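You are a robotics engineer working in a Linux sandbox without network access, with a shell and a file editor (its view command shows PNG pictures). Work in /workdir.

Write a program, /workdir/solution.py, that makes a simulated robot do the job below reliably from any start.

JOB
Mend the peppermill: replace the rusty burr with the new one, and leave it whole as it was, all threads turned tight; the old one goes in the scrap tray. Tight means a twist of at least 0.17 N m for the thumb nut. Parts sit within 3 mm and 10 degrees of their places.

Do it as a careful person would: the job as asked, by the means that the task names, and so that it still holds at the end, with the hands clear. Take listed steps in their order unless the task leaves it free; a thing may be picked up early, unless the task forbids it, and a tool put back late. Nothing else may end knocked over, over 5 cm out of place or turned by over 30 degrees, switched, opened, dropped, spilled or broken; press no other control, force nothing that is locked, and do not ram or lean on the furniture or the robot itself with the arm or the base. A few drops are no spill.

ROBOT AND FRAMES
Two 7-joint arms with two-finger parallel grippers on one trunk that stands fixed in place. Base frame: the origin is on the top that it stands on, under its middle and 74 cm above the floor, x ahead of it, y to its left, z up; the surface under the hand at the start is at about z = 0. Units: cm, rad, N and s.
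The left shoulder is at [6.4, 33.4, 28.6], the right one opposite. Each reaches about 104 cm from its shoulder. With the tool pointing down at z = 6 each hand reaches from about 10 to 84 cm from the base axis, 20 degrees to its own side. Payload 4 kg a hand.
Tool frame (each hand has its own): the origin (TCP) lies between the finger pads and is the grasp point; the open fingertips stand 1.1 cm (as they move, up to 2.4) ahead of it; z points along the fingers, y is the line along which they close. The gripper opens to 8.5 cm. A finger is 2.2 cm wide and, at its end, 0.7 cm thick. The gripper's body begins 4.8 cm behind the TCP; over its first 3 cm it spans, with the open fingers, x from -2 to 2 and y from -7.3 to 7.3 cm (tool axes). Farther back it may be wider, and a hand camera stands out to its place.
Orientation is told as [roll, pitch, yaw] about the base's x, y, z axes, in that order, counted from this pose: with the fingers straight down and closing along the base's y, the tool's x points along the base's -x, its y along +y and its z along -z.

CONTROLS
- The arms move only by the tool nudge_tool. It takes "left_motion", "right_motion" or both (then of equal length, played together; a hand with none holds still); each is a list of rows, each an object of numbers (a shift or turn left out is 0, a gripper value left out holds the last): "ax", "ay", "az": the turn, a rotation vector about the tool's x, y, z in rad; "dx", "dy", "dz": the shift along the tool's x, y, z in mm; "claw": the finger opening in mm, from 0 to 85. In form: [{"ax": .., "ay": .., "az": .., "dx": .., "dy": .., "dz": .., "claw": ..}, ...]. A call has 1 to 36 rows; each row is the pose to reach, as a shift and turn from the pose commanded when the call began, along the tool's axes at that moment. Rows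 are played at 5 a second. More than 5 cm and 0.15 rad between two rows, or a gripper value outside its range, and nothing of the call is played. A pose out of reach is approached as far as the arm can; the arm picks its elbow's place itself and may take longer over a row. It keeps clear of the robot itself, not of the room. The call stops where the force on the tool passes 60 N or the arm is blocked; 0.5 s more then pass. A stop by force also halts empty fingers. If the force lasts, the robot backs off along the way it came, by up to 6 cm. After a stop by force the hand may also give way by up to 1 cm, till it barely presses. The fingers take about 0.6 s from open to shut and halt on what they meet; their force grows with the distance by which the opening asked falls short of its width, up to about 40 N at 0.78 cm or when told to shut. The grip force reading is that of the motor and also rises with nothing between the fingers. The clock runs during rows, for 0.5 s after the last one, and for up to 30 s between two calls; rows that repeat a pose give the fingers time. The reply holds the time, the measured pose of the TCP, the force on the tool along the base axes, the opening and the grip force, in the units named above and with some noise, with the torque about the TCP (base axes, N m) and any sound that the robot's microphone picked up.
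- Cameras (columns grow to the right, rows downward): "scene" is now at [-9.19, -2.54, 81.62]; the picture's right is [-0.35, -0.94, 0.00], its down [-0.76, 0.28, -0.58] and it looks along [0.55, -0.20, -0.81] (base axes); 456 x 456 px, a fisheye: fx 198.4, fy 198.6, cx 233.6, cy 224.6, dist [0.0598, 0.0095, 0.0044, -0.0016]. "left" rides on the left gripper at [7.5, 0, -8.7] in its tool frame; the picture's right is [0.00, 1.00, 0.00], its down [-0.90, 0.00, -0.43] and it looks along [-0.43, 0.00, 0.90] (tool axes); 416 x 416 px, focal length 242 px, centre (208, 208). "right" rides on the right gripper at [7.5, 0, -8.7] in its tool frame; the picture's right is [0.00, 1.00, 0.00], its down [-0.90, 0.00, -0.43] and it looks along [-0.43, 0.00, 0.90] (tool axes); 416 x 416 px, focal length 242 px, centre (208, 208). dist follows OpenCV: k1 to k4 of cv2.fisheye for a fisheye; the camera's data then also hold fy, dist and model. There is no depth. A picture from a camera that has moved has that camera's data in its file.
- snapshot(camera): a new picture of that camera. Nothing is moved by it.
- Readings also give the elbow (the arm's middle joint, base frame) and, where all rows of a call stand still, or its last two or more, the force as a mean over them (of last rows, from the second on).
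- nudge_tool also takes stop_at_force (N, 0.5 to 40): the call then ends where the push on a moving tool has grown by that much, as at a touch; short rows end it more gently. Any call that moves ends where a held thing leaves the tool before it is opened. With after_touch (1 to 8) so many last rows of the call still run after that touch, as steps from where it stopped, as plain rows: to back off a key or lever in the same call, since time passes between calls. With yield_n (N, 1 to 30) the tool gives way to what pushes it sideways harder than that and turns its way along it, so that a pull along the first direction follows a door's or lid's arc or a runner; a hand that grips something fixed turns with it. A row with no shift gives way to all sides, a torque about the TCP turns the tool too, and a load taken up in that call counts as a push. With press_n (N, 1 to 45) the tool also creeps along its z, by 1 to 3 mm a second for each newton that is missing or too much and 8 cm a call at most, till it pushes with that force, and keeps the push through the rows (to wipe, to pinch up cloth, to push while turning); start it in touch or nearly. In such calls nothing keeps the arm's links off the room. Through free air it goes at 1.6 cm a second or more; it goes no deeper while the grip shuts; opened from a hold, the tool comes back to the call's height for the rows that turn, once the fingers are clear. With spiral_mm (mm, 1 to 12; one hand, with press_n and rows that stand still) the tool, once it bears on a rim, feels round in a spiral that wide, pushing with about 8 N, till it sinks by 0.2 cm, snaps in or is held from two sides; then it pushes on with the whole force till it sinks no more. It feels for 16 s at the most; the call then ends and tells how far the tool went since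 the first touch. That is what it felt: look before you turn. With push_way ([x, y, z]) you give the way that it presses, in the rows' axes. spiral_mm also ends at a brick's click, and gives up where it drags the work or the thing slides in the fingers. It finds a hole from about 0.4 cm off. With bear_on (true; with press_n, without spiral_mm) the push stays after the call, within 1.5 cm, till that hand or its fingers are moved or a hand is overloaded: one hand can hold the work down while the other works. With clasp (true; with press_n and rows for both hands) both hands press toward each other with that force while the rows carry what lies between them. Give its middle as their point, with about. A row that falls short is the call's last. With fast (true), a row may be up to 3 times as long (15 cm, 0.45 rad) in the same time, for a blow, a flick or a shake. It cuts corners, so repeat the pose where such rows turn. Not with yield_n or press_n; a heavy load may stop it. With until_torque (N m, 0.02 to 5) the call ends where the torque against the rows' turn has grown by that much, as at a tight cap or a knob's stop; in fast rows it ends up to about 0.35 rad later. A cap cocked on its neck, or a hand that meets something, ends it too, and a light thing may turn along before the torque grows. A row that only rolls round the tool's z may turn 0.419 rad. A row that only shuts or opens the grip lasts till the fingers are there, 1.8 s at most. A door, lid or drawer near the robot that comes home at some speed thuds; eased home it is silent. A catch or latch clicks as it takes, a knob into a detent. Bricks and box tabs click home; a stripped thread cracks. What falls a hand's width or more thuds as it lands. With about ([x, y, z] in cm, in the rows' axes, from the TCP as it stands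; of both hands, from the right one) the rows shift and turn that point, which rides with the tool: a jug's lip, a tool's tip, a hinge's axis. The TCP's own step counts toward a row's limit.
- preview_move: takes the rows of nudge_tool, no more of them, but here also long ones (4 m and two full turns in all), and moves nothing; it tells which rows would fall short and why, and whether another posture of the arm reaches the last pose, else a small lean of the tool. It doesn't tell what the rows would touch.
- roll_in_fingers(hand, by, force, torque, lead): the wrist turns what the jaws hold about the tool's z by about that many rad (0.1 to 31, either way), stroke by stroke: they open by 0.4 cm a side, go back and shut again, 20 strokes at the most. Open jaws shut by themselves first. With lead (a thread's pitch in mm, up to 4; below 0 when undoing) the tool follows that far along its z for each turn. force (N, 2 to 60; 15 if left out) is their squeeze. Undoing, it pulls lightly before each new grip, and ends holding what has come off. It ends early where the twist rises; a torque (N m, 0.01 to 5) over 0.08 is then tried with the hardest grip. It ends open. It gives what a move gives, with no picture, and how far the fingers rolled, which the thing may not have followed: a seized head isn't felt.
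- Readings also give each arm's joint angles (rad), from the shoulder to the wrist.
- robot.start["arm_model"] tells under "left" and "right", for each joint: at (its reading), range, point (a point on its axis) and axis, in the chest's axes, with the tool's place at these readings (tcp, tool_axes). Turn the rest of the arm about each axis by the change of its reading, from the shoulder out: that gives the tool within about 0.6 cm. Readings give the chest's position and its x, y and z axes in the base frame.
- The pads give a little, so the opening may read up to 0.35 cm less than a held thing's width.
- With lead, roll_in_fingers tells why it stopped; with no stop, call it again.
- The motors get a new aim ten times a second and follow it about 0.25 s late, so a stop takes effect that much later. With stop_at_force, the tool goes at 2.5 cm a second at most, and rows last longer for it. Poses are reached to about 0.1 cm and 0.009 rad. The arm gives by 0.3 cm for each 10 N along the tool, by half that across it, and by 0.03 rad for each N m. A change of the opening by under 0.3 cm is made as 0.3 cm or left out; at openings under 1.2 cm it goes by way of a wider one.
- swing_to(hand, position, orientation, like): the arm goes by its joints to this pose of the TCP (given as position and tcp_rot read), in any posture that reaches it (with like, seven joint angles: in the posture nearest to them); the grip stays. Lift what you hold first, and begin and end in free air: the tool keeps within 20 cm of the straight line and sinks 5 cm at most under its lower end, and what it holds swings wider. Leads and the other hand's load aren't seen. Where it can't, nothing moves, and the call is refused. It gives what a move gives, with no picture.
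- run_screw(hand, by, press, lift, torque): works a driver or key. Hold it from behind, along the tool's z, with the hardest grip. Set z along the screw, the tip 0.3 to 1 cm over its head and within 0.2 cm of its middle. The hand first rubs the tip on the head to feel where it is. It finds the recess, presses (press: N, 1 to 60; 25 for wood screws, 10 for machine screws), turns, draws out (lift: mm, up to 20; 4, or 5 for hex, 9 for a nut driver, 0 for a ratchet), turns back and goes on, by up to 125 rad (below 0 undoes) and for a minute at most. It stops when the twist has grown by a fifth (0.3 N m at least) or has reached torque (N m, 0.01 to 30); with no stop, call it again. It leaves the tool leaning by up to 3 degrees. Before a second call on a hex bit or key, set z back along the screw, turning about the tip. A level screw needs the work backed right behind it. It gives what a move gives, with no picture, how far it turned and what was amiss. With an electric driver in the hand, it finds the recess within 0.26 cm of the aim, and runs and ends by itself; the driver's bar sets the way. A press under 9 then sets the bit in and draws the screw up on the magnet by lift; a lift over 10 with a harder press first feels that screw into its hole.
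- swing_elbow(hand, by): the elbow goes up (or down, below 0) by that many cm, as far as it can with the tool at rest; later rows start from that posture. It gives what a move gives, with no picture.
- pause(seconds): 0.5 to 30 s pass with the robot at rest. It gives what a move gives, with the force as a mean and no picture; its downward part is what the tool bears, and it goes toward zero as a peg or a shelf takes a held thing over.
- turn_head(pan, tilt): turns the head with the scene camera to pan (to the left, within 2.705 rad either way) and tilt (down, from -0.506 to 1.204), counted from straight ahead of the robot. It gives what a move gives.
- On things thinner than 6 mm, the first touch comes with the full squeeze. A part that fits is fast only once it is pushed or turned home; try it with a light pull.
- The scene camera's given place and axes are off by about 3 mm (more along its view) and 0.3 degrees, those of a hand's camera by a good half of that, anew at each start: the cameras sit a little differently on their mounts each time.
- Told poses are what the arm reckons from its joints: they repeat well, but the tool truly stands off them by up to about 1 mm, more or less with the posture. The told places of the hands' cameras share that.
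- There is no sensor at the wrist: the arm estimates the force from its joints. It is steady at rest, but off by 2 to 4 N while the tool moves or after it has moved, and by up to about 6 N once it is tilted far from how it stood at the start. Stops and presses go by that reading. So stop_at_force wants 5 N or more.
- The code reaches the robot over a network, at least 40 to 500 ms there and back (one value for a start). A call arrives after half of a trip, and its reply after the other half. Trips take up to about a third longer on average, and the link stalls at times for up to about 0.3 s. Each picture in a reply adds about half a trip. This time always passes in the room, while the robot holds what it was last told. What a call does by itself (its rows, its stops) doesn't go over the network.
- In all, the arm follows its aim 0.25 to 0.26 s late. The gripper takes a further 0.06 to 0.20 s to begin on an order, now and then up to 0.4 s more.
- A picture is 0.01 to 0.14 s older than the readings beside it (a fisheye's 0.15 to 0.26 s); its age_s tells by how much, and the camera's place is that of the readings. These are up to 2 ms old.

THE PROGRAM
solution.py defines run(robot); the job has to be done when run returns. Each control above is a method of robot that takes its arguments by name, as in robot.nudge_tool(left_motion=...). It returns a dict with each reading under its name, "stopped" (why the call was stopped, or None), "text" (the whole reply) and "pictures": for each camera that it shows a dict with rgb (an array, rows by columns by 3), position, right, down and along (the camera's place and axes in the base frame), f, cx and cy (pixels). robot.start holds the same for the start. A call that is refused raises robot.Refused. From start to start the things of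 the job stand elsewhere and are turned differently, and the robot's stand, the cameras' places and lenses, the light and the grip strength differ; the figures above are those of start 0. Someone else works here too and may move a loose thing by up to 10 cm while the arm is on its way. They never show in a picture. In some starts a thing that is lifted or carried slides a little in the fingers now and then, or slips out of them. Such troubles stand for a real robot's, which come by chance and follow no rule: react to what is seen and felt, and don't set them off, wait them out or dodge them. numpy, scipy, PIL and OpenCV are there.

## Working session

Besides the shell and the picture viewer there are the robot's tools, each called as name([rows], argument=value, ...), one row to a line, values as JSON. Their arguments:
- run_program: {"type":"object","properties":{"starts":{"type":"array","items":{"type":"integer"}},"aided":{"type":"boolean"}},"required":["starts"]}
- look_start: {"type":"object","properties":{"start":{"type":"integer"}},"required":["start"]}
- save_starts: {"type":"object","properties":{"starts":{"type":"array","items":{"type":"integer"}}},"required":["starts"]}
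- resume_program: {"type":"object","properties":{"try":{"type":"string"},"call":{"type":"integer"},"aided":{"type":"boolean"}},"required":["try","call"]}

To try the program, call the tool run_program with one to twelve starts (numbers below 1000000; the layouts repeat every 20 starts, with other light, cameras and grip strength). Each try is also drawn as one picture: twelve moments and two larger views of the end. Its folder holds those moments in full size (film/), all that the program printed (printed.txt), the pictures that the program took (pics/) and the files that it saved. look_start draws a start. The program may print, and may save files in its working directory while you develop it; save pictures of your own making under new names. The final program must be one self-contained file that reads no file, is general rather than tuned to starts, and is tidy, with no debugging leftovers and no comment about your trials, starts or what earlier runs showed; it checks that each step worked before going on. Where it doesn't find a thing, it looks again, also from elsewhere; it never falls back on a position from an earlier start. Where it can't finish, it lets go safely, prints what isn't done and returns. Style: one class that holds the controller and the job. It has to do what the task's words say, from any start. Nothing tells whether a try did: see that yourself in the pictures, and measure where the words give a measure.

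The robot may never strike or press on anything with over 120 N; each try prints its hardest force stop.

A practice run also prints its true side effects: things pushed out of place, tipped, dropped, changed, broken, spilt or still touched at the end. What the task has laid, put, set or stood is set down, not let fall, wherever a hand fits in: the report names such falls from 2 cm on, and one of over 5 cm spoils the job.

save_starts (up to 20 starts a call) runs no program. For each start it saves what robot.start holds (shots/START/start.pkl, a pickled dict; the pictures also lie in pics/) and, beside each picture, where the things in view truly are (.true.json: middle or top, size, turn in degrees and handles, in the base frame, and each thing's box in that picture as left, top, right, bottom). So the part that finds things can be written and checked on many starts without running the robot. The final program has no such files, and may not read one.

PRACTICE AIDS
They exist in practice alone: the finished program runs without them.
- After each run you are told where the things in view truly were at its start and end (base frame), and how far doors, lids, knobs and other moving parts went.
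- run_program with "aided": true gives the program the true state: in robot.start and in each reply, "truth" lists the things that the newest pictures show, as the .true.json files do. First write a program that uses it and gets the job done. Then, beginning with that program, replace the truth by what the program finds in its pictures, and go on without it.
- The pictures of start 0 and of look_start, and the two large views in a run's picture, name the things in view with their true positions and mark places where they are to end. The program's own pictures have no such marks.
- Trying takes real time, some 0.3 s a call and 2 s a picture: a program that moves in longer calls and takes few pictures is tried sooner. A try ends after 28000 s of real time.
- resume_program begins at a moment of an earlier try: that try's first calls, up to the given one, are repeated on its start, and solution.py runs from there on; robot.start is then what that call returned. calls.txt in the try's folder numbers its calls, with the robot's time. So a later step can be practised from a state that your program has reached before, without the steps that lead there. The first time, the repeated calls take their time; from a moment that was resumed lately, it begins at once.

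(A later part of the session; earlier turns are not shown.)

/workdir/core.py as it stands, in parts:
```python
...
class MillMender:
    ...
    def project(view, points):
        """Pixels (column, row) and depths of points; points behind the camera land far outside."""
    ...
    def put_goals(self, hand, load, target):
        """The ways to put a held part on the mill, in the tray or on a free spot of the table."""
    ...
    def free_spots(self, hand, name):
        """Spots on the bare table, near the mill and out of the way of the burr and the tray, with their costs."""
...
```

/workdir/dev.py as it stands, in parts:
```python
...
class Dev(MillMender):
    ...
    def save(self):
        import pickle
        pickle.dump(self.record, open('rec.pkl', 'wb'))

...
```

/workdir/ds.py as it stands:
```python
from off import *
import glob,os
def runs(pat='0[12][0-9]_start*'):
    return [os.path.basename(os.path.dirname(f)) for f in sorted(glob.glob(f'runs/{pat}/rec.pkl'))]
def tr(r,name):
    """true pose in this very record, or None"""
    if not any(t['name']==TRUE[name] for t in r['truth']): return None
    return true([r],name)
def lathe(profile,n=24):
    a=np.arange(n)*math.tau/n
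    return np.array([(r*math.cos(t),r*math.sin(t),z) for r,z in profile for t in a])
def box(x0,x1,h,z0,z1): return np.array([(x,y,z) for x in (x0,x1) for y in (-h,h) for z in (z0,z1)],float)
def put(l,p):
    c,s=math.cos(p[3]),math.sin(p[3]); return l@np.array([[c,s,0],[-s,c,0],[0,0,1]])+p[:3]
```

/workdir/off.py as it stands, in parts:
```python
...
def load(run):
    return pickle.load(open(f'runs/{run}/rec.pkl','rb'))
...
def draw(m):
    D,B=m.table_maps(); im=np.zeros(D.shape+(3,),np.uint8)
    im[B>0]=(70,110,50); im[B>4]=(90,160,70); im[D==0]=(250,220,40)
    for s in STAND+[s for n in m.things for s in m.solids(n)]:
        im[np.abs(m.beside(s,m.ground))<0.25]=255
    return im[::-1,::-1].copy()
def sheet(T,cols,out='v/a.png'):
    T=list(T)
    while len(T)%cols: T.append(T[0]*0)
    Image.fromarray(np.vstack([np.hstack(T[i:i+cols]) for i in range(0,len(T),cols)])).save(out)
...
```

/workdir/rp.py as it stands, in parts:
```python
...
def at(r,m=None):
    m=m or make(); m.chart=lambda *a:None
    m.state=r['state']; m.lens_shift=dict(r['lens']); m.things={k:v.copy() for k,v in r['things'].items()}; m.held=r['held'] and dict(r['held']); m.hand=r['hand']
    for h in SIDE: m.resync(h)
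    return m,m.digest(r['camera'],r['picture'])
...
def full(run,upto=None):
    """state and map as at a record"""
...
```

```bash
cd /workdir && for r in 028_start309 028_start412 028_start304; do echo $r; grep -n "" runs/$r/log.txt | awk -F: '{ $1=""; print }' | awk '/TRANSFER nut table/{f=1} f' | grep " nudge" | sed -n 4,18p | cut -c1-170; done; grep -n "nudge\|swing" runs/028_start309/calls.txt | sed -n 20,24p | cut -c1-400
```

```text
028_start309
   54.6   . nudge l {'stop_at_force'  9} [55.25, 36.15, 22.5] [-0.002, -0.002, -1.176] F [0.5, -1.3, -0.7] w 4.16 q [0.5, 0.7, 1.0, 1.5, -0.6, 1.3, -1.4] e [29.0, 20.0, 6
   55.6   . nudge l  [55.25, 36.15, 22.5] [-0.002, -0.002, -1.176] F [0.7, -1.1, -0.9] w 3.55 q [0.5, 0.7, 1.0, 1.5, -0.6, 1.3, -1.4] e [29.0, 20.0, 61.0]  
   59.6   . nudge l  [55.18, 36.21, 22.44] [-0.007, -0.002, 0.801] F [0.8, 0.4, -0.7] w 3.55 q [-0.7, 1.0, -1.5, 1.4, 1.0, 1.6, 1.6] e [31.0, 57.0, 53.0]  
   60.6   . nudge l  [55.14, 36.21, 22.54] [-0.002, -0.002, 0.803] F [-0.2, 0.2, 1.1] w 2.48 q [-0.7, 1.0, -1.5, 1.4, 1.0, 1.6, 1.6] e [31.0, 56.0, 53.0]  
   65.0   . nudge l  [55.2, 36.17, 22.15] [-0.003, 0.0, -0.68] F [-1.1, -0.6, -10.2] w 2.48 q [0.6, 0.9, 1.5, 1.5, -0.9, 1.5, -1.7] e [33.0, 14.0, 55.0]  
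   67.0   . nudge l  [55.21, 36.18, 22.15] [-0.003, 0.0, -0.683] F [0.8, -1.6, -1.4] w 3.55 q [0.6, 0.9, 1.5, 1.5, -0.9, 1.5, -1.7] e [33.0, 14.0, 55.0]  
   71.2   . nudge l  [55.2, 36.2, 22.59] [-0.005, -0.002, 0.805] F [0.3, 0.6, -0.1] w 3.55 q [-0.7, 1.0, -1.5, 1.4, 1.0, 1.6, 1.6] e [31.0, 57.0, 53.0]  
   72.4   . nudge l  [55.16, 36.23, 22.58] [-0.002, -0.002, 0.807] F [-1.2, 3.1, 0.5] w 2.48 q [-0.7, 1.0, -1.5, 1.4, 1.0, 1.6, 1.6] e [31.0, 57.0, 53.0]  
   76.7   . nudge l  [55.18, 36.13, 22.21] [-0.002, -0.002, -0.674] F [0.1, 1.3, -8.7] w 2.48 q [0.6, 0.9, 1.5, 1.5, -0.9, 1.5, -1.7] e [33.0, 14.0, 55.0]  
   79.0   . nudge l  [55.18, 36.21, 22.21] [-0.003, -0.004, -0.677] F [0.9, -0.8, 0.7] w 3.55 q [0.6, 0.9, 1.4, 1.5, -0.9, 1.5, -1.7] e [33.0, 14.0, 55.0]  
   83.4   . nudge l  [55.26, 36.22, 22.69] [-0.006, 0.003, 0.805] F [2.1, 0.2, -0.5] w 3.55 q [-0.7, 0.9, -1.4, 1.4, 0.9, 1.5, 1.7] e [30.0, 55.0, 55.0]  
   84.3   . nudge l  [55.19, 36.2, 22.68] [0.007, 0.003, 0.805] F [-2.7, 1.8, -0.4] w 2.48 q [-0.7, 0.9, -1.4, 1.4, 0.9, 1.5, 1.7] e [30.0, 55.0, 55.0]  
   88.6   . nudge l  [55.2, 36.11, 22.35] [0.002, 0.004, -0.676] F [-1.4, 0.6, -10.5] w 2.43 q [0.6, 0.9, 1.5, 1.5, -0.9, 1.5, -1.7] e [33.0, 14.0, 55.0]  
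   90.5   . nudge l  [55.19, 36.22, 22.34] [-0.003, -0.002, -0.677] F [1.1, -0.1, -0.7] w 3.55 q [0.6, 0.9, 1.4, 1.5, -0.9, 1.5, -1.7] e [33.0, 14.0, 55.0]  
   94.8   . nudge l  [55.2, 36.12, 22.74] [-0.002, -0.002, 0.801] F [1.1, -0.6, 0.2] w 3.55 q [-0.7, 0.9, -1.4, 1.4, 0.9, 1.5, 1.7] e [30.0, 55.0, 55.0]  
028_start412
   59.1   . nudge l {'stop_at_force'  9} [54.96, 35.92, 22.51] [0.0, 0.004, -1.177] F [0.0, 0.4, 1.4] w 4.22 q [0.4, 0.6, 0.7, 1.5, -0.4, 1.2, -1.6] e [27.0, 26.0, 64.0] 
   60.1   . nudge l  [54.95, 35.93, 22.5] [0.0, 0.004, -1.177] F [0.0, 0.5, 1.4] w 3.61 q [0.4, 0.6, 0.7, 1.5, -0.4, 1.2, -1.6] e [27.0, 26.0, 64.0]  
   64.2   . nudge l  [54.92, 35.91, 22.53] [-0.004, -0.003, 0.801] F [-1.0, -0.7, -0.1] w 3.61 q [-0.7, 0.9, -1.4, 1.4, 0.9, 1.5, 1.7] e [30.0, 55.0, 56.0]  
   65.2   . nudge l  [54.95, 35.98, 22.47] [0.0, -0.003, 0.805] F [-1.7, 0.3, 0.6] w 2.47 q [-0.7, 0.9, -1.3, 1.4, 0.9, 1.5, 1.7] e [30.0, 55.0, 56.0]  
   69.6   . nudge l  [54.95, 35.99, 22.55] [0.003, 0.004, -0.674] F [-2.8, 4.8, -0.8] w 2.47 q [0.7, 0.9, 1.5, 1.5, -0.9, 1.6, -1.7] e [33.0, 13.0, 54.0]  
   71.4   . nudge l  [54.96, 35.99, 22.56] [0.003, 0.004, -0.668] F [-1.1, 1.4, -0.5] w 3.57 q [0.7, 0.9, 1.5, 1.5, -0.9, 1.6, -1.7] e [33.0, 13.0, 54.0]  
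   75.7   . nudge l  [54.97, 36.01, 22.58] [-0.002, -0.002, 0.796] F [-0.5, 0.4, 0.4] w 3.57 q [-0.7, 1.0, -1.5, 1.4, 1.0, 1.6, 1.6] e [31.0, 57.0, 53.0]  
   77.1   . nudge l  [54.96, 35.98, 22.54] [0.002, -0.002, 0.805] F [-1.2, 1.1, 0.6] w 2.47 q [-0.7, 1.0, -1.5, 1.4, 1.0, 1.6, 1.6] e [31.0, 57.0, 53.0]  
   81.5   . nudge l  [54.96, 36.0, 22.63] [0.003, 0.002, -0.673] F [0.2, 3.9, -0.1] w 2.47 q [0.7, 0.9, 1.5, 1.5, -0.9, 1.6, -1.6] e [33.0, 13.0, 54.0]  
   82.6   . nudge l  [54.95, 35.92, 22.66] [0.002, 0.001, -0.683] F [-0.3, -0.3, -0.1] w 3.57 q [0.7, 0.9, 1.5, 1.5, -0.9, 1.6, -1.6] e [33.0, 13.0, 54.0]  
   86.8   . nudge l  [54.99, 36.0, 22.67] [-0.002, 0.002, 0.796] F [-0.2, 0.5, -0.3] w 3.57 q [-0.7, 0.9, -1.4, 1.4, 0.9, 1.5, 1.7] e [30.0, 56.0, 55.0]  
   88.0   . nudge l  [54.97, 36.02, 22.66] [0.0, 0.002, 0.807] F [-1.1, 1.2, 0.0] w 2.47 q [-0.7, 0.9, -1.4, 1.4, 0.9, 1.5, 1.7] e [30.0, 56.0, 54.0]  
   92.2   . nudge l  [54.96, 35.99, 22.73] [0.002, 0.0, -0.676] F [-0.1, 0.9, -0.1] w 2.47 q [0.7, 0.9, 1.5, 1.5, -0.9, 1.6, -1.7] e [33.0, 13.0, 54.0]  
   93.2   . nudge l  [54.96, 35.96, 22.74] [0.002, 0.0, -0.681] F [-0.1, 0.3, 0.0] w 3.53 q [0.7, 0.9, 1.5, 1.5, -0.9, 1.6, -1.7] e [33.0, 14.0, 54.0]  
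   97.4   . nudge l  [54.95, 36.04, 22.69] [-0.005, 0.0, 0.801] F [-0.4, -0.7, 0.1] w 3.53 q [-0.7, 1.0, -1.5, 1.4, 1.0, 1.6, 1.6] e [31.0, 57.0, 53.0]  
028_start304
   59.9   . nudge r  [49.83, -21.11, 22.46] [0.002, 0.002, 1.176] F [-1.8, -0.3, 1.0] w 3.56 q [0.8, 0.5, 0.8, 1.6, -0.4, 1.2, -1.9] e [21.0, -19.0, 65.0]  
   60.8   . nudge r  [49.81, -21.09, 22.47] [0.002, 0.002, 1.01] F [-3.9, 1.2, 1.1] w 3.56 q [0.8, 0.5, 0.9, 1.6, -0.4, 1.2, -2.0] e [21.0, -18.0, 65.0]  
   61.8   . nudge r  [49.89, -21.15, 22.47] [0.0, 0.002, 1.01] F [-1.3, -0.3, 0.0] w 2.48 q [0.8, 0.5, 0.9, 1.6, -0.4, 1.2, -2.0] e [21.0, -18.0, 65.0]  
   66.3   . nudge r  [49.61, -20.87, 22.59] [0.002, 0.003, -0.471] F [-7.0, 4.7, -0.9] w 2.48 q [-0.5, 0.9, -1.5, 1.6, 0.9, 1.5, 1.6] e [35.0, -49.0, 54.0]  
   67.8   . nudge r  [49.6, -20.88, 22.59] [0.002, 0.004, -0.469] F [-1.6, 0.9, -0.8] w 3.52 q [-0.5, 0.9, -1.5, 1.6, 0.9, 1.5, 1.6] e [35.0, -49.0, 55.0]  
   71.9   . nudge r  [49.79, -21.03, 22.56] [-0.005, 0.002, 1.0] F [-2.4, 0.9, 0.3] w 3.52 q [1.1, 0.8, 1.5, 1.6, -0.8, 1.5, -1.6] e [22.0, -6.0, 56.0]  
   73.2   . nudge r  [49.68, -21.01, 22.65] [0.0, 0.004, 1.004] F [-4.1, -0.1, -0.3] w 2.48 q [1.1, 0.8, 1.5, 1.6, -0.8, 1.5, -1.6] e [22.0, -6.0, 56.0]  
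   77.3   . nudge r  [49.76, -20.93, 22.76] [0.002, 0.002, -0.473] F [-7.6, 2.4, 0.3] w 2.48 q [-0.5, 1.0, -1.6, 1.6, 1.0, 1.6, 1.6] e [36.0, -49.0, 53.0]  
   78.8   . nudge r  [49.75, -20.93, 22.77] [0.003, 0.0, -0.469] F [-2.5, -0.2, 0.1] w 3.56 q [-0.5, 1.0, -1.6, 1.6, 1.0, 1.6, 1.6] e [36.0, -49.0, 53.0]  
   82.9   . nudge r  [49.87, -21.13, 22.73] [-0.006, 0.0, 1.002] F [-3.5, 0.1, -0.6] w 3.56 q [1.1, 0.9, 1.6, 1.6, -0.9, 1.6, -1.6] e [23.0, -4.0, 54.0]  
   84.1   . nudge r  [49.71, -21.04, 22.69] [0.01, 0.002, 1.005] F [-5.2, 3.1, 1.1] w 2.48 q [1.1, 0.9, 1.6, 1.6, -0.9, 1.6, -1.6] e [23.0, -4.0, 54.0]  
   88.3   . nudge r  [49.79, -20.95, 22.78] [0.006, 0.003, -0.473] F [-7.7, 2.3, -0.1] w 2.48 q [-0.5, 0.9, -1.5, 1.6, 0.9, 1.5, 1.6] e [35.0, -49.0, 55.0]  
   89.8   . nudge r  [49.81, -20.93, 22.8] [0.005, 0.002, -0.47] F [-3.7, 1.7, -1.0] w 3.56 q [-0.5, 0.9, -1.5, 1.6, 0.9, 1.5, 1.6] e [35.0, -49.0, 55.0]  
   93.9   . nudge r  [49.85, -21.09, 22.79] [0.0, 0.003, 1.004] F [-2.1, 0.0, -0.9] w 3.56 q [1.1, 0.9, 1.6, 1.6, -0.9, 1.6, -1.6] e [23.0, -5.0, 55.0]  
   94.9   . nudge r  [49.73, -21.03, 22.75] [0.005, 0.003, 1.007] F [-4.3, 0.8, 0.2] w 2.48 q [1.1, 0.9, 1.6, 1.6, -0.9, 1.6, -1.6] e [23.0, -5.0, 55.0]  
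40:40 67.0 s nudge_tool
41:41 71.2 s nudge_tool
42:42 72.4 s nudge_tool
43:43 76.7 s nudge_tool
44:44 79.0 s nudge_tool
```

```bash
cd /workdir && ls runs/024_start208; diff <(sed -n '/def take/,/def roll/p' runs/024_start208/solution.py 2>/dev/null) <(sed -n '/def take/,/def roll/p' core.py) | head -150
```

```text
calls.txt
film
film.png
log.txt
pics
printed.txt
rec.pkl
solution.py
45c45
<                 if len(views) > 1 and self.locate(name, views, 30):
---
>                 if len(views) > 1 and self.locate(name, views, place, 20):
89c89
<         if not self.locate('mill', views, 60) and not self.locate('mill', self.survey(SECOND_SURVEY), 60):
---
>         if not (self.locate('mill', views, TABLE_MIDDLE, 60) or self.locate('mill', self.survey(SECOND_SURVEY), TABLE_MIDDLE, 60)):
94c94
<         if not self.locate('mill', close, 10):
---
>         if not self.locate('mill', close, self.things['mill'], 10):
105c105
<             if not self.locate(name, views + close, 55):
---
>             if not self.locate(name, views + close, self.things['mill'], 55):
121c121
<     def goal(self, hand, poses, claw, load, ignore=(), cost=0.0):
---
>     def goal(self, hand, poses, claw, load, ignore=(), cost=0.0, room=0.8):
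127c127
<         return [(poses, cost + self.strain(hand, track).max() + 2.5 * max(0, 3.5 - gap))] if gap > 0.8 else []
---
>         return [(poses, cost + self.strain(hand, track).max() + 2.5 * max(0, 3.5 - gap))] if gap > room else []
129c129
<     def grip_goals(self, hand, name):
---
>     def grip_goals(self, hand, name, room):
141c141
<             goals += self.goal(hand, [hover, grip], part['claw'], None, ignore, cost)
---
>             goals += self.goal(hand, [hover, grip], part['claw'], None, ignore, cost, room)
216,217c216,217
<         for hand in sorted(SIDE, key=lambda h: h != self.hand):
<             goals = self.grip_goals(hand, name)
---
>         for room, hand in itertools.product((0.6, -0.5), sorted(SIDE, key=lambda h: h != self.hand)):
>             goals = self.grip_goals(hand, name, room)
223c223
<                     goals = self.grip_goals(hand, name)
---
>                     goals = self.grip_goals(hand, name, room)
296a297,298
>         c, s = math.cos(grip[3]), math.sin(grip[3])
>         self.check_load(self.look(hand), [[0.8 * c, 0.8 * s, 0, 0], [-0.3 * s, 0.3 * c, 0, 0]])
302,303c304,305
<     def check_load(self, view):
<         """Notes how far the held part has slid up or down in the fingers."""
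---
>     def check_load(self, view, freedoms, least=0.0):
>         """Notes how the held part truly lies in the fingers, if it is off along these freedoms by the least that counts."""
305,309c307,311
<         pose, score = self.refine([view], LOOKS[name], self.things[name], [[0, 0, 0.8, 0]])
<         slid = pose[2] - self.things[name][2]
<         self.log('  slid', name, round(slid, 2), round(score, 2))
<         if score > 0.2 and abs(slid) > 0.15:
<             self.held['offset'] += self.aim[self.hand][1].T @ [0, 0, slid]
---
>         pose, score = self.refine([view], LOOKS[name], self.things[name], freedoms)
>         shift = (pose - self.things[name])[:3]
>         self.log('  load', name, np.round(self.aim[self.hand][1].T @ shift, 2), round(score, 2))
>         if score > 0.25 and np.linalg.norm(shift) > least:
>             self.held['offset'] += self.aim[self.hand][1].T @ shift
326c328
<                     self.check_load(view)
---
>                     self.check_load(view, [[0, 0, 0.8, 0]], least=0.2)
373,375c375,384
<         height = self.feel_down(rest - 0.6, force=5)
<         for _ in range(3):
<             if height < rest + (0.2 if name == 'nut' else 0.3) or not self.holding():
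---
>         for attempt in range(4):
>             if attempt:
>                 way = self.aim[hand][1].T @ [0, 0, -1]
>                 self.call('nudge_tool', **{hand + '_motion': [{}] * 2}, press_n=6, spiral_mm=4, push_way=way.tolist())
>                 self.resync(hand)
>             short = self.feel_down(rest - 0.7, force=5) - rest
>             self.log('MOUNT', name, round(short, 2))
>             if not self.holding():
>                 return False
>             if short < 0.3 and (name != 'nut' or self.catch_thread()):
377,383c386,390
<             way = self.aim[hand][1].T @ [0, 0, -1]
<             self.call('nudge_tool', **{hand + '_motion': [{}] * 2}, press_n=6, spiral_mm=4, push_way=way.tolist())
<             self.resync(hand)
<             height = self.feel_down(rest - 0.6, force=5)
<         self.log('MOUNT', name, round(height - rest, 2))
<         if not self.holding():
<             return False
---
>         else:
>             # A part that hangs on the shaft is safe to let go, and the picture tells whether it is home.
>             if name == 'nut' or short > 0.9:
>                 self.rise(SHAFT_TOP + 2.5 - self.things[name][2], step=1.0)
>                 return False
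```

```bash
cd /workdir && for r in 028_start309 028_start401 028_start408 028_start419; do echo $r; awk '/TRANSFER new burr/{f=1} /TRANSFER barrel mill/{f=0} f' runs/$r/log.txt | grep -v "PIC\|refused\|mounted?" | sed -e 's/ q \[[^]]*\] e \[[^]]*\]//' -e 's/  */ /g' | awk '/SPOT new burr/{g++} g==1' | cut -c1-250; done
```

```text
028_start309
 263.4 SPOT new burr True [22.59 42.68 0. 3.14] err [ 0.29 -0.02 0. -0. ] tilt 0 | mill 
 264.5 . nudge l [23.13, 42.71, 5.9] [0.005, -0.552, 3.142] F [0.5, -0.6, -0.3] w 4.13 
 266.5 . nudge l {'stop_at_force': 9} [23.14, 42.69, 2.98] [0.005, -0.552, 3.142] F [2.0, -0.6, -0.6] w 4.13 
 268.8 . nudge l {'stop_at_force': 5} [23.2, 42.72, 2.46] [0.005, -0.55, 3.142] F [0.8, -0.2, -1.4] w 4.13 8 (left hand): TOUCH 
 269.5 . nudge l [23.18, 42.7, 2.67] [0.005, -0.55, 3.142] F [1.7, 1.2, -2.5] w 4.13 
 270.5 . nudge l [23.18, 42.7, 2.67] [0.005, -0.55, 3.142] F [1.7, 0.7, -2.5] w 3.36 
 270.5 load new burr [ 0.09 -0.18 -0.05] 0.46
 272.0 . nudge l [23.19, 42.72, 6.6] [0.005, -0.55, 3.142] F [-0.4, -0.3, -2.7] w 3.36 [in hand [-0.32, 0.08, 0.23] tilt 0]
 274.2 . nudge l [39.35, 39.69, 25.8] [0.002, -0.552, -2.429] F [-0.2, -0.7, -0.7] w 3.36 [in hand [-0.2, 0.12, 0.28] tilt 0]
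 276.0 . nudge l [55.63, 36.66, 25.79] [0.0, -0.551, -1.71] F [-0.3, -0.3, -2.2] w 3.36 [in hand [-0.21, 0.07, 0.39] tilt 1]
 276.0 load new burr [-0.02 0. -0.04] 0.27
 276.0 fit mill [55.47 36.19 0. 3.42] 1 0.6 0.68
 276.0 OVER mill True [in hand [-0.27, 0.07, 0.3] tilt 1] [55.47 36.19 0. 3.42] err [ 0.37 -0.01 0. 0.73] tilt 0
 277.2 . nudge l [55.75, 36.67, 24.3] [0.002, -0.55, -1.712] F [-0.8, -0.3, -0.5] w 3.36 [in hand [-0.21, 0.15, 0.4] tilt 1]
 278.6 . nudge l {'stop_at_force': 5} [55.77, 36.7, 23.4] [0.002, -0.55, -1.712] F [0.7, -1.4, 1.4] w 3.36 4 (left hand): TOUCH [in hand [-0.24, 0.13, 0.42] tilt 1]
 278.6 MOUNT new burr 12.03
 289.2 . nudge l {'press_n': 6, 'spiral_mm': 4, 'push_way': [0.5226872289306592, 0.0, 0.8525245220595057]} [55.31, 37.06, 15.35] [-0.015, -0.555, -1.704] F [0.6, -1.0, 1.3] w 3.36 the left tool went since the first touch: [-0.46, 0.38, -8.05] [in han
 292.1 . nudge l {'stop_at_force': 5} [55.32, 37.04, 11.55] [0.0, -0.557, -1.71] F [0.2, -1.5, -1.3] w 3.36 11 (left hand): TOUCH [in hand [-0.2, 0.08, 0.34] tilt 0]
 292.1 MOUNT new burr 0.18
 293.3 . nudge l [55.32, 37.04, 11.55] [0.0, -0.557, -1.71] F [0.3, -1.4, -2.0] w 4.16 
 295.7 . nudge l [55.23, 37.02, 24.1] [0.0, -0.555, -1.712] F [0.3, -1.8, 0.7] w 4.16 
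 296.9 . nudge l [55.23, 37.04, 27.06] [0.0, -0.557, -1.71] F [0.3, -0.4, -1.0] w 8.51 
 296.9 fit mill [55.36 36.21 0. 3.4 ] 1 0.57 0.69
028_start401
 280.8 SPOT new burr True [44.96 45.28 0. 3.14] err [-0.14 0.08 0. -0. ] tilt 0 | mill 
 282.6 . nudge l [44.45, 45.48, 5.86] [-0.003, -0.548, -0.394] F [0.6, -1.3, -0.4] w 4.07 
 284.6 . nudge l {'stop_at_force': 9} [44.45, 45.46, 3.03] [-0.004, -0.548, -0.393] F [0.9, 0.5, 1.7] w 4.07 
 287.0 . nudge l {'stop_at_force': 5} [44.45, 45.47, 2.47] [-0.002, -0.548, -0.393] F [-0.4, 0.8, 1.3] w 4.07 9 (left hand): TOUCH 
 287.8 . nudge l [44.46, 45.5, 2.68] [-0.002, -0.548, -0.393] F [0.3, -0.3, 1.0] w 4.07 
 289.1 . nudge l [44.46, 45.49, 2.69] [-0.002, -0.55, -0.395] F [0.7, -0.6, 1.5] w 3.41 
 289.1 load new burr [ 0. 0.11 -0. ] 0.6
 290.7 . nudge l [44.44, 45.49, 6.66] [-0.004, -0.548, -0.393] F [0.6, -1.4, 0.2] w 3.41 [in hand [-0.17, -0.11, 0.07] tilt 0]
 292.9 . nudge l [49.4, 40.92, 25.86] [-0.006, -0.544, -0.789] F [0.3, -1.0, 0.3] w 3.41 [in hand [-0.18, -0.1, 0.07] tilt 0]
 293.9 . nudge l [54.38, 36.5, 25.72] [0.0, -0.546, -0.792] F [-0.9, -0.8, -0.4] w 3.41 [in hand [-0.15, -0.09, 0.12] tilt 0]
 293.9 load new burr [0. 0. 0.] 0.52
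 293.9 fit mill [54.87 36.05 0. 3.14] 1 0.61 0.62
 293.9 OVER mill True [in hand [-0.15, -0.09, 0.12] tilt 0] [54.87 36.05 0. 3.14] err [-0.13 0.05 0. -0.16] tilt 0
 295.2 . nudge l [54.35, 36.36, 24.24] [0.0, -0.548, -0.791] F [0.3, -1.0, -0.3] w 3.41 [in hand [-0.18, -0.04, 0.05] tilt 0]
 297.7 . nudge l {'stop_at_force': 5} [54.42, 36.42, 21.14] [0.002, -0.548, -0.792] F [-0.9, 0.1, 1.1] w 3.41 9 (left hand): TOUCH [in hand [-0.12, -0.14, 0.13] tilt 0]
 297.7 MOUNT new burr 9.75
 306.1 . nudge l {'press_n': 6, 'spiral_mm': 4, 'push_way': [0.5226872289306592, 0.0, 0.8525245220595057]} [54.42, 36.54, 13.17] [-0.016, -0.553, -0.789] F [1.1, -0.6, -1.2] w 3.41 the left tool went since the first touch: [-0.01, 0.09, -7.95] [in ha
 308.0 . nudge l {'stop_at_force': 5} [54.46, 36.57, 11.38] [-0.004, -0.555, -0.794] F [0.5, -0.8, -0.6] w 3.41 6 (left hand): TOUCH [in hand [-0.2, -0.11, 0.11] tilt 0]
 308.0 MOUNT new burr -0.01
 309.1 . nudge l [54.42, 36.47, 11.37] [-0.004, -0.555, -0.794] F [-0.1, -2.7, -0.2] w 4.11 
 311.5 . nudge l [54.41, 36.53, 24.1] [-0.002, -0.553, -0.794] F [0.6, -1.7, -1.7] w 4.11 
 313.0 . nudge l [54.4, 36.55, 27.06] [-0.002, -0.557, -0.794] F [0.7, -0.8, 0.6] w 8.47 
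 313.0 fit mill [54.85 36.05 0. 3.15] 1 0.56 0.61
028_start408
 293.4 SPOT new burr True [ 71.13 -25.6 0. -0. ] err [ 0.13 -0.2 0. 0. ] tilt 0 | mill 
 295.2 . nudge r [70.89, -25.11, 5.87] [-0.004, -0.548, -1.182] F [-1.5, -0.3, -0.9] w 4.13 
 297.2 . nudge r {'stop_at_force': 9} [70.9, -25.09, 3.01] [-0.004, -0.548, -1.182] F [-1.2, -0.7, -1.5] w 4.13 
 299.6 . nudge r {'stop_at_force': 5} [70.94, -25.06, 2.66] [0.002, -0.55, -1.183] F [-1.1, -0.4, -1.4] w 4.13 8 (right hand): TOUCH 
 300.4 . nudge r [70.93, -25.06, 2.87] [0.002, -0.548, -1.184] F [-1.2, -2.0, -2.9] w 4.13 
 301.9 . nudge r [70.93, -25.05, 2.87] [0.002, -0.548, -1.184] F [-1.4, -1.8, -2.8] w 3.39 
 301.9 load new burr [-0.07 -0. 0.04] 0.6
 303.5 . nudge r [70.83, -25.03, 6.84] [0.002, -0.548, -1.185] F [-0.5, 0.6, -2.4] w 3.39 [in hand [0.24, -0.08, -0.18] tilt 0]
 305.6 . nudge r [62.73, -20.56, 25.88] [0.002, -0.552, -0.796] F [-1.4, 0.1, -2.8] w 3.36 [in hand [0.33, -0.05, -0.19] tilt 0]
 306.8 . nudge r [54.64, -15.98, 25.92] [0.003, -0.551, -0.405] F [-2.6, -0.4, -2.1] w 3.36 [in hand [0.36, -0.02, -0.16] tilt 0]
 306.8 load new burr [0.05 0. 0.08] 0.47
 306.8 fit mill [ 55.26 -16.18 0. 0. ] 1 0.6 0.57
 306.8 OVER mill True [in hand [0.36, -0.02, -0.16] tilt 0] [ 55.26 -16.18 0. 0. ] err [ 0.26 -0.08 0. 0.15] tilt 0
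 308.1 . nudge r [54.63, -15.88, 24.42] [0.003, -0.55, -0.406] F [-2.4, -0.8, -1.1] w 3.36 [in hand [0.29, -0.01, -0.24] tilt 0]
 310.6 . nudge r {'stop_at_force': 5} [54.75, -15.87, 21.24] [0.005, -0.551, -0.407] F [3.2, 0.7, -3.5] w 3.36 9 (right hand): TOUCH [in hand [0.28, -0.13, -0.21] tilt 0]
 310.6 MOUNT new burr 9.67
 323.2 . nudge r {'press_n': 6, 'spiral_mm': 4, 'push_way': [0.5226872289306592, 0.0, 0.8525245220595057]} [54.76, -15.88, 13.39] [0.005, -0.553, -0.407] F [2.8, 0.0, -1.2] w 3.36 [in hand [0.41, -0.16, -0.23] tilt 0]
 324.7 . nudge r {'stop_at_force': 5} [54.75, -15.86, 12.46] [-0.004, -0.555, -0.405] F [4.2, -0.7, -3.0] w 3.36 4 (right hand): TOUCH [in hand [0.38, -0.15, -0.24] tilt 0]
 324.7 MOUNT new burr 0.89
 332.6 . nudge r {'press_n': 6, 'spiral_mm': 4, 'push_way': [0.5252472008290935, 0.0, 0.8509496918274323]} [54.82, -15.79, 11.56] [-0.005, -0.553, -0.398] F [-2.9, 0.0, 0.9] w 3.36 2 (right hand): it sank and bears again, or is held from two sides th
 333.7 . nudge r {'stop_at_force': 5} [54.83, -15.79, 11.55] [-0.004, -0.555, -0.398] F [-2.0, -1.1, -0.9] w 3.36 2 (right hand): TOUCH [in hand [0.37, -0.12, -0.25] tilt 0]
 333.7 MOUNT new burr -0.02
 334.7 . nudge r [54.83, -15.79, 11.55] [-0.004, -0.555, -0.398] F [-1.5, -0.7, -1.4] w 4.06 
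 337.1 . nudge r [54.8, -15.81, 24.16] [-0.003, -0.553, -0.4] F [-1.0, -1.2, -1.5] w 4.06 
 338.5 . nudge r [54.79, -15.74, 27.15] [-0.001, -0.552, -0.4] F [-3.3, -1.6, -1.4] w 8.51 
 338.5 fit mill [ 55.26 -16.18 0. -0. ] 1 0.6 0.66
028_start419
 288.1 SPOT new burr True [ 71.76 -34.76 0. 0. ] err [-0.04 0.14 0. 0. ] tilt 0 | mill 
 289.6 . nudge r [71.54, -34.23, 5.91] [-0.002, -0.546, -1.175] F [0.0, -2.3, 2.6] w 4.13 
 291.7 . nudge r {'stop_at_force': 9} [71.54, -34.24, 3.1] [-0.002, -0.546, -1.176] F [-0.1, -1.8, 2.1] w 4.13 
 294.1 . nudge r {'stop_at_force': 5} [71.53, -34.22, 2.46] [0.0, -0.546, -1.176] F [-1.4, -2.4, 3.8] w 4.13 8 (right hand): TOUCH 
 295.0 . nudge r [71.55, -34.21, 2.67] [0.0, -0.546, -1.176] F [-1.4, -2.7, 1.8] w 4.13 
 296.1 . nudge r [71.56, -34.2, 2.67] [0.0, -0.546, -1.176] F [-1.0, -2.8, 2.1] w 3.41 
 296.1 load new burr [ 0.02 -0.14 -0.01] 0.66
 298.0 . nudge r [71.51, -34.23, 6.65] [0.0, -0.545, -1.177] F [-0.4, -2.3, -0.8] w 3.41 [in hand [-0.13, 0.06, 0.05] tilt 0]
 301.2 . nudge r [45.52, -41.55, 25.77] [-0.001, -0.55, -2.551] F [-0.2, -2.3, -1.7] w 3.41 [in hand [-0.17, 0.17, 0.1] tilt 0]
 304.1 . nudge r [55.03, -16.29, 25.75] [0.0, -0.55, 2.347] F [-0.4, -3.0, 0.1] w 3.41 [in hand [0.03, 0.17, 0.07] tilt 0]
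 304.1 load new burr [-0.02 0. -0.04] 0.29
 304.1 fit mill [ 54.76 -15.82 0. 0.01] 1 0.58 0.6
 304.1 OVER mill True [in hand [0.04, 0.24, -0.05] tilt 0] [ 54.76 -15.82 0. 0.01] err [-0.24 0.18 0. 0.43] tilt 0
 305.6 . nudge r [55.01, -16.34, 24.22] [0.002, -0.55, 2.349] F [-0.6, -2.9, 1.4] w 3.41 [in hand [0.06, 0.19, 0.02] tilt 0]
 307.7 . nudge r {'stop_at_force': 5} [55.17, -16.38, 22.25] [-0.002, -0.548, 2.351] F [1.8, -1.9, 0.1] w 3.41 7 (right hand): TOUCH [in hand [-0.04, 0.21, 0.0] tilt 0]
 307.7 MOUNT new burr 10.88
 316.8 . nudge r {'press_n': 6, 'spiral_mm': 4, 'push_way': [0.5226872289306592, 0.0, 0.8525245220595057]} [55.43, -16.31, 14.28] [0.04, -0.571, 2.337] F [0.1, -2.9, -0.1] w 3.41 the right tool went since the first touch: [0.28, 0.03, -7.95] [in hand
 319.4 . nudge r {'stop_at_force': 5} [55.39, -16.33, 11.33] [-0.002, -0.576, 2.361] F [-0.9, -3.8, 2.2] w 3.36 9 (right hand): TOUCH [in hand [0.03, 0.26, -0.05] tilt 0]
 319.4 MOUNT new burr -0.04
 320.5 . nudge r [55.39, -16.32, 11.33] [-0.002, -0.576, 2.361] F [-0.8, -3.5, 2.1] w 4.08 
 323.0 . nudge r [55.42, -16.34, 24.18] [-0.002, -0.573, 2.36] F [-1.5, -2.3, -1.4] w 4.08 
 324.4 . nudge r [55.38, -16.35, 27.17] [-0.003, -0.574, 2.361] F [-0.8, -3.6, 0.2] w 8.52 
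 324.4 fit mill [ 54.74 -15.82 0. 0. ] 1 0.54 0.61
```

```bash
cd /workdir && cat off.py | head -70; cat > q5.py <<'E'
from rp import *
import sys
ims=[]
for run,upto in (('028_start307',16),('028_start417',None),('024_start218',16)):
    m,v,recs=full(run,upto)
    print(run,{k:np.round(p,1) for k,p in m.things.items()})
    im=draw(m); ims.append(im)
    if m.held:
        sp=m.free_spots(m.hand,m.held['name']); print([(np.round(s[0],1).tolist(),round(s[1],1)) for s in sp])
        print([(np.round(g[0][1],1).tolist(),round(g[1],1)) for g in m.put_goals(m.hand,m.held,'table')])
Image.fromarray(cv2.resize(np.hstack(ims),None,fx=1.5,fy=1.5,interpolation=cv2.INTER_NEAREST)).save('v/a.png')
E
python3 q5.py
```

```text
import pickle, numpy as np, cv2, sys, math
from PIL import Image
from core import *
class Stub:
    Refused=Exception
    def __init__(s,start): s.start=start
    def preview_move(s,**k): return {'text':'ok'}
def load(run):
    return pickle.load(open(f'runs/{run}/rec.pkl','rb'))
def make(run=None):
    st=pickle.load(open('shots/0/start.pkl','rb'))
    m=MillMender(Stub(st)); return m
TRUE = {'nut': 'thumb nut', 'crank': 'mill crank', 'cover': 'domed cover', 'barrel': 'mill barrel', 'old burr': 'rusty burr',
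        'new burr': 'new burr', 'mill': 'pepper mill base', 'tray': 'scrap tray'}
def true(recs,name):
    known={}
    for r in recs:
        for t in r['truth']: known[t['name']]=t
    t=known.get(TRUE[name])
    if name=='mill' and not t:
        t=known.get('mill crank'); yaw=math.radians(t['yaw']); return np.array([t['centre'][0]-3.72*math.cos(yaw),t['centre'][1]-3.72*math.sin(yaw),0,yaw])
    if name=='tray' and not t:
        t=known.get('mill scrap'); return np.array([*t['top'][:2],0,math.radians(t['yaw'])])
    if not t: return None
    yaw=math.radians(t['yaw']); p=np.array([*t['centre'][:2],t['foot_top_z'][0],yaw])
    if name=='crank':
        p[:2]-=(3.72+0.032*t['tilt'])*np.array([math.cos(yaw),math.sin(yaw)]); p[2]+=0.14*t['tilt']
    return p
def draw(m):
    D,B=m.table_maps(); im=np.zeros(D.shape+(3,),np.uint8)
    im[B>0]=(70,110,50); im[B>4]=(90,160,70); im[D==0]=(250,220,40)
    for s in STAND+[s for n in m.things for s in m.solids(n)]:
        im[np.abs(m.beside(s,m.ground))<0.25]=255
    return im[::-1,::-1].copy()
def sheet(T,cols,out='v/a.png'):
    T=list(T)
    while len(T)%cols: T.append(T[0]*0)
    Image.fromarray(np.vstack([np.hstack(T[i:i+cols]) for i in range(0,len(T),cols)])).save(out)
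if __name__=='__main__':
    T=[]
    for run in sys.argv[1:]:
        recs=load(run); m=make()
        for r in recs: m.digest(r['camera'],r['picture'])
        for n in ('mill','tray','new burr'): m.things[n]=true(recs,n)
        T.append(draw(m))
    sheet(T,4)
028_start307 {'mill': array([14.2,  5.1,  0. ,  4.7]), 'old burr': array([14.2,  5.1,  8.7,  4.7]), 'barrel': array([14.2,  5.1,  8. ,  4.7]), 'cover': array([14.2,  5.1, 15.4,  4.7]), 'nut': array([-2. , 13.3,  0. ,  3.3]), 'crank': array([14.1,  5.1, 18.5,  4.7]), 'tray': array([  5.4, -18.8,   0. ,   4.6]), 'new burr': array([12.7, -7.5,  0. ,  4.7])}
[([16.0, 21.6], np.float64(2.4)), ([17.2, 25.2], np.float64(3.1)), ([26.8, 4.8], np.float64(3.2)), ([16.0, 18.0], np.float64(4.6)), ([4.0, 9.6], np.float64(5.1)), ([13.6, 25.2], np.float64(5.4)), ([25.6, 1.2], np.float64(5.5)), ([30.4, 4.8], np.float64(6.0)), ([-6.8, 10.8], np.float64(6.0)), ([16.0, 28.8], np.float64(6.2)), ([34.0, 4.8], np.float64(6.7)), ([-6.8, 14.4], np.float64(6.8)), ([19.6, 21.6], np.float64(6.9)), ([24.4, -2.4], np.float64(7.0)), ([23.2, -7.2], np.float64(7.3)), ([19.6, 18.0], np.float64(7.5))]
[([13.3, 25.3, 2.5, 2.4, 0.0], np.float64(11.8))]
028_start417 {'mill': array([13.7,  5.4,  0. ,  4.8]), 'old burr': array([ 10. , -13.1,   0.4,   4.3]), 'barrel': array([26.8,  5.9,  0. ,  4.7]), 'cover': array([-3.3, 23.2,  0. ,  7.1]), 'nut': array([13.4, 24. ,  0. ,  4.1]), 'crank': array([20.8, 19.1,  0. ,  5.5]), 'tray': array([ 10.2, -13. ,   0. ,   4.8]), 'new burr': array([ 5.4, 15.5,  0. ,  4.7])}
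024_start218 {'mill': array([13.7,  5.1,  0. ,  4.7]), 'old burr': array([13.7,  5.1,  8.7,  4.7]), 'barrel': array([13.7,  5.1,  8. ,  4.7]), 'cover': array([13.7,  5.1, 15.4,  4.7]), 'nut': array([ 2.6, 18. ,  0. ,  4.9]), 'crank': array([13.5, 19.2, -0.3,  6.3]), 'tray': array([19.7, -9.6,  0. ,  5.4]), 'new burr': array([  2.2, -21.8,   0. ,   4.7])}
```

View /workdir/v/a.png

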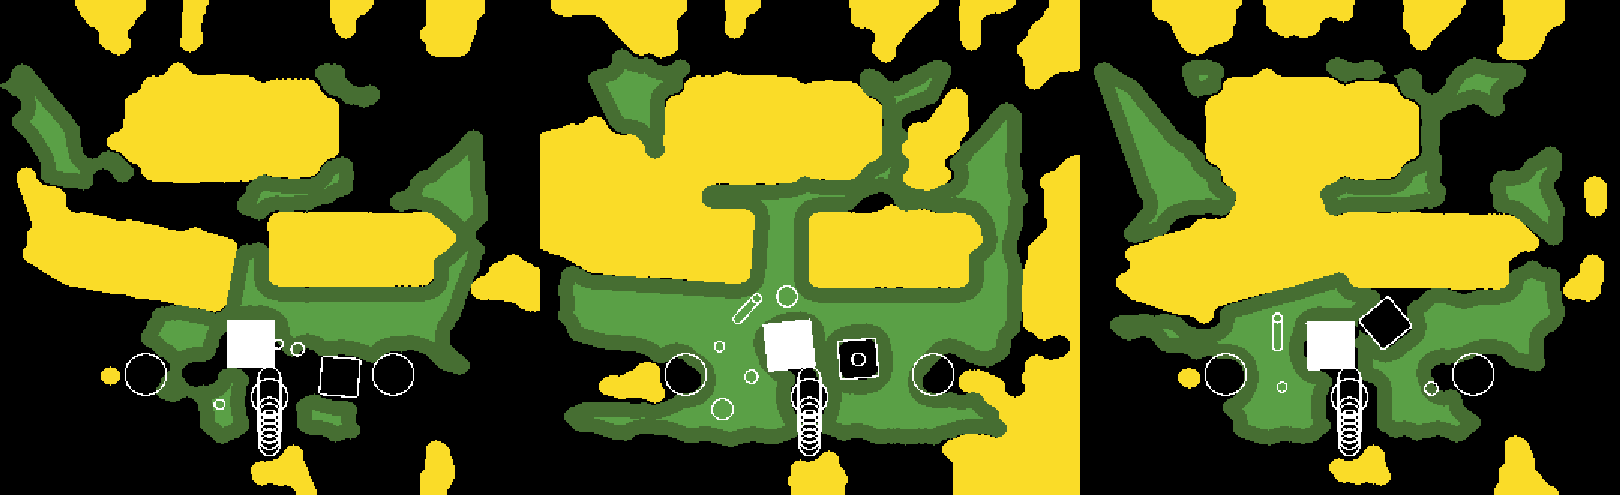

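```bash
cd /workdir && cat > q6.py <<'E'
from rp import *
recs=load('028_start417')
T=[]
seen=set()
for i,r in enumerate(recs):
    for t in r['truth']:
        if t['name'] in ('thumb nut','new burr') and t.get('tilt',0)>20:
            if t['name'] not in seen: print(t); seen.add(t['name'])
            m,v=at(r)
            c=m.project(v,np.array(t['centre']))[0]
            d=np.linalg.norm(v['position']-t['centre'])
            if (c>25).all() and (c<390).all() and len([1 for x in T if x[0]==t['name']])<8:
                x,y=c.astype(int); T.append((t['name'],cv2.resize(v['rgb'][y-24:y+24,x-24:x+24],None,fx=4,fy=4,interpolation=cv2.INTER_CUBIC))); print(i,t['name'],round(d))
sheet([x[1] for x in sorted(T,key=lambda x:x[0])],8)
E
python3 q6.py
```

```text
{'name': 'thumb nut', 'centre': [13.5, 23.7, 1.2], 'size': [2.5, 2.5, 2.2], 'yaw': 109.0, 'tilt': 124, 'foot_top_z': [-0.7, 3.1]}
13 thumb nut 40
14 thumb nut 45
18 thumb nut 14
19 thumb nut 18
22 thumb nut 27
23 thumb nut 28
24 thumb nut 38
25 thumb nut 28
{'name': 'new burr', 'centre': [5.0, 6.2, 1.3], 'size': [3.4, 3.4, 2.7], 'yaw': 7.0, 'tilt': 112, 'foot_top_z': [-1.2, 3.9]}
37 new burr 39
38 new burr 42
39 new burr 39
40 new burr 39
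41 new burr 42
42 new burr 41
43 new burr 50
44 new burr 46
```

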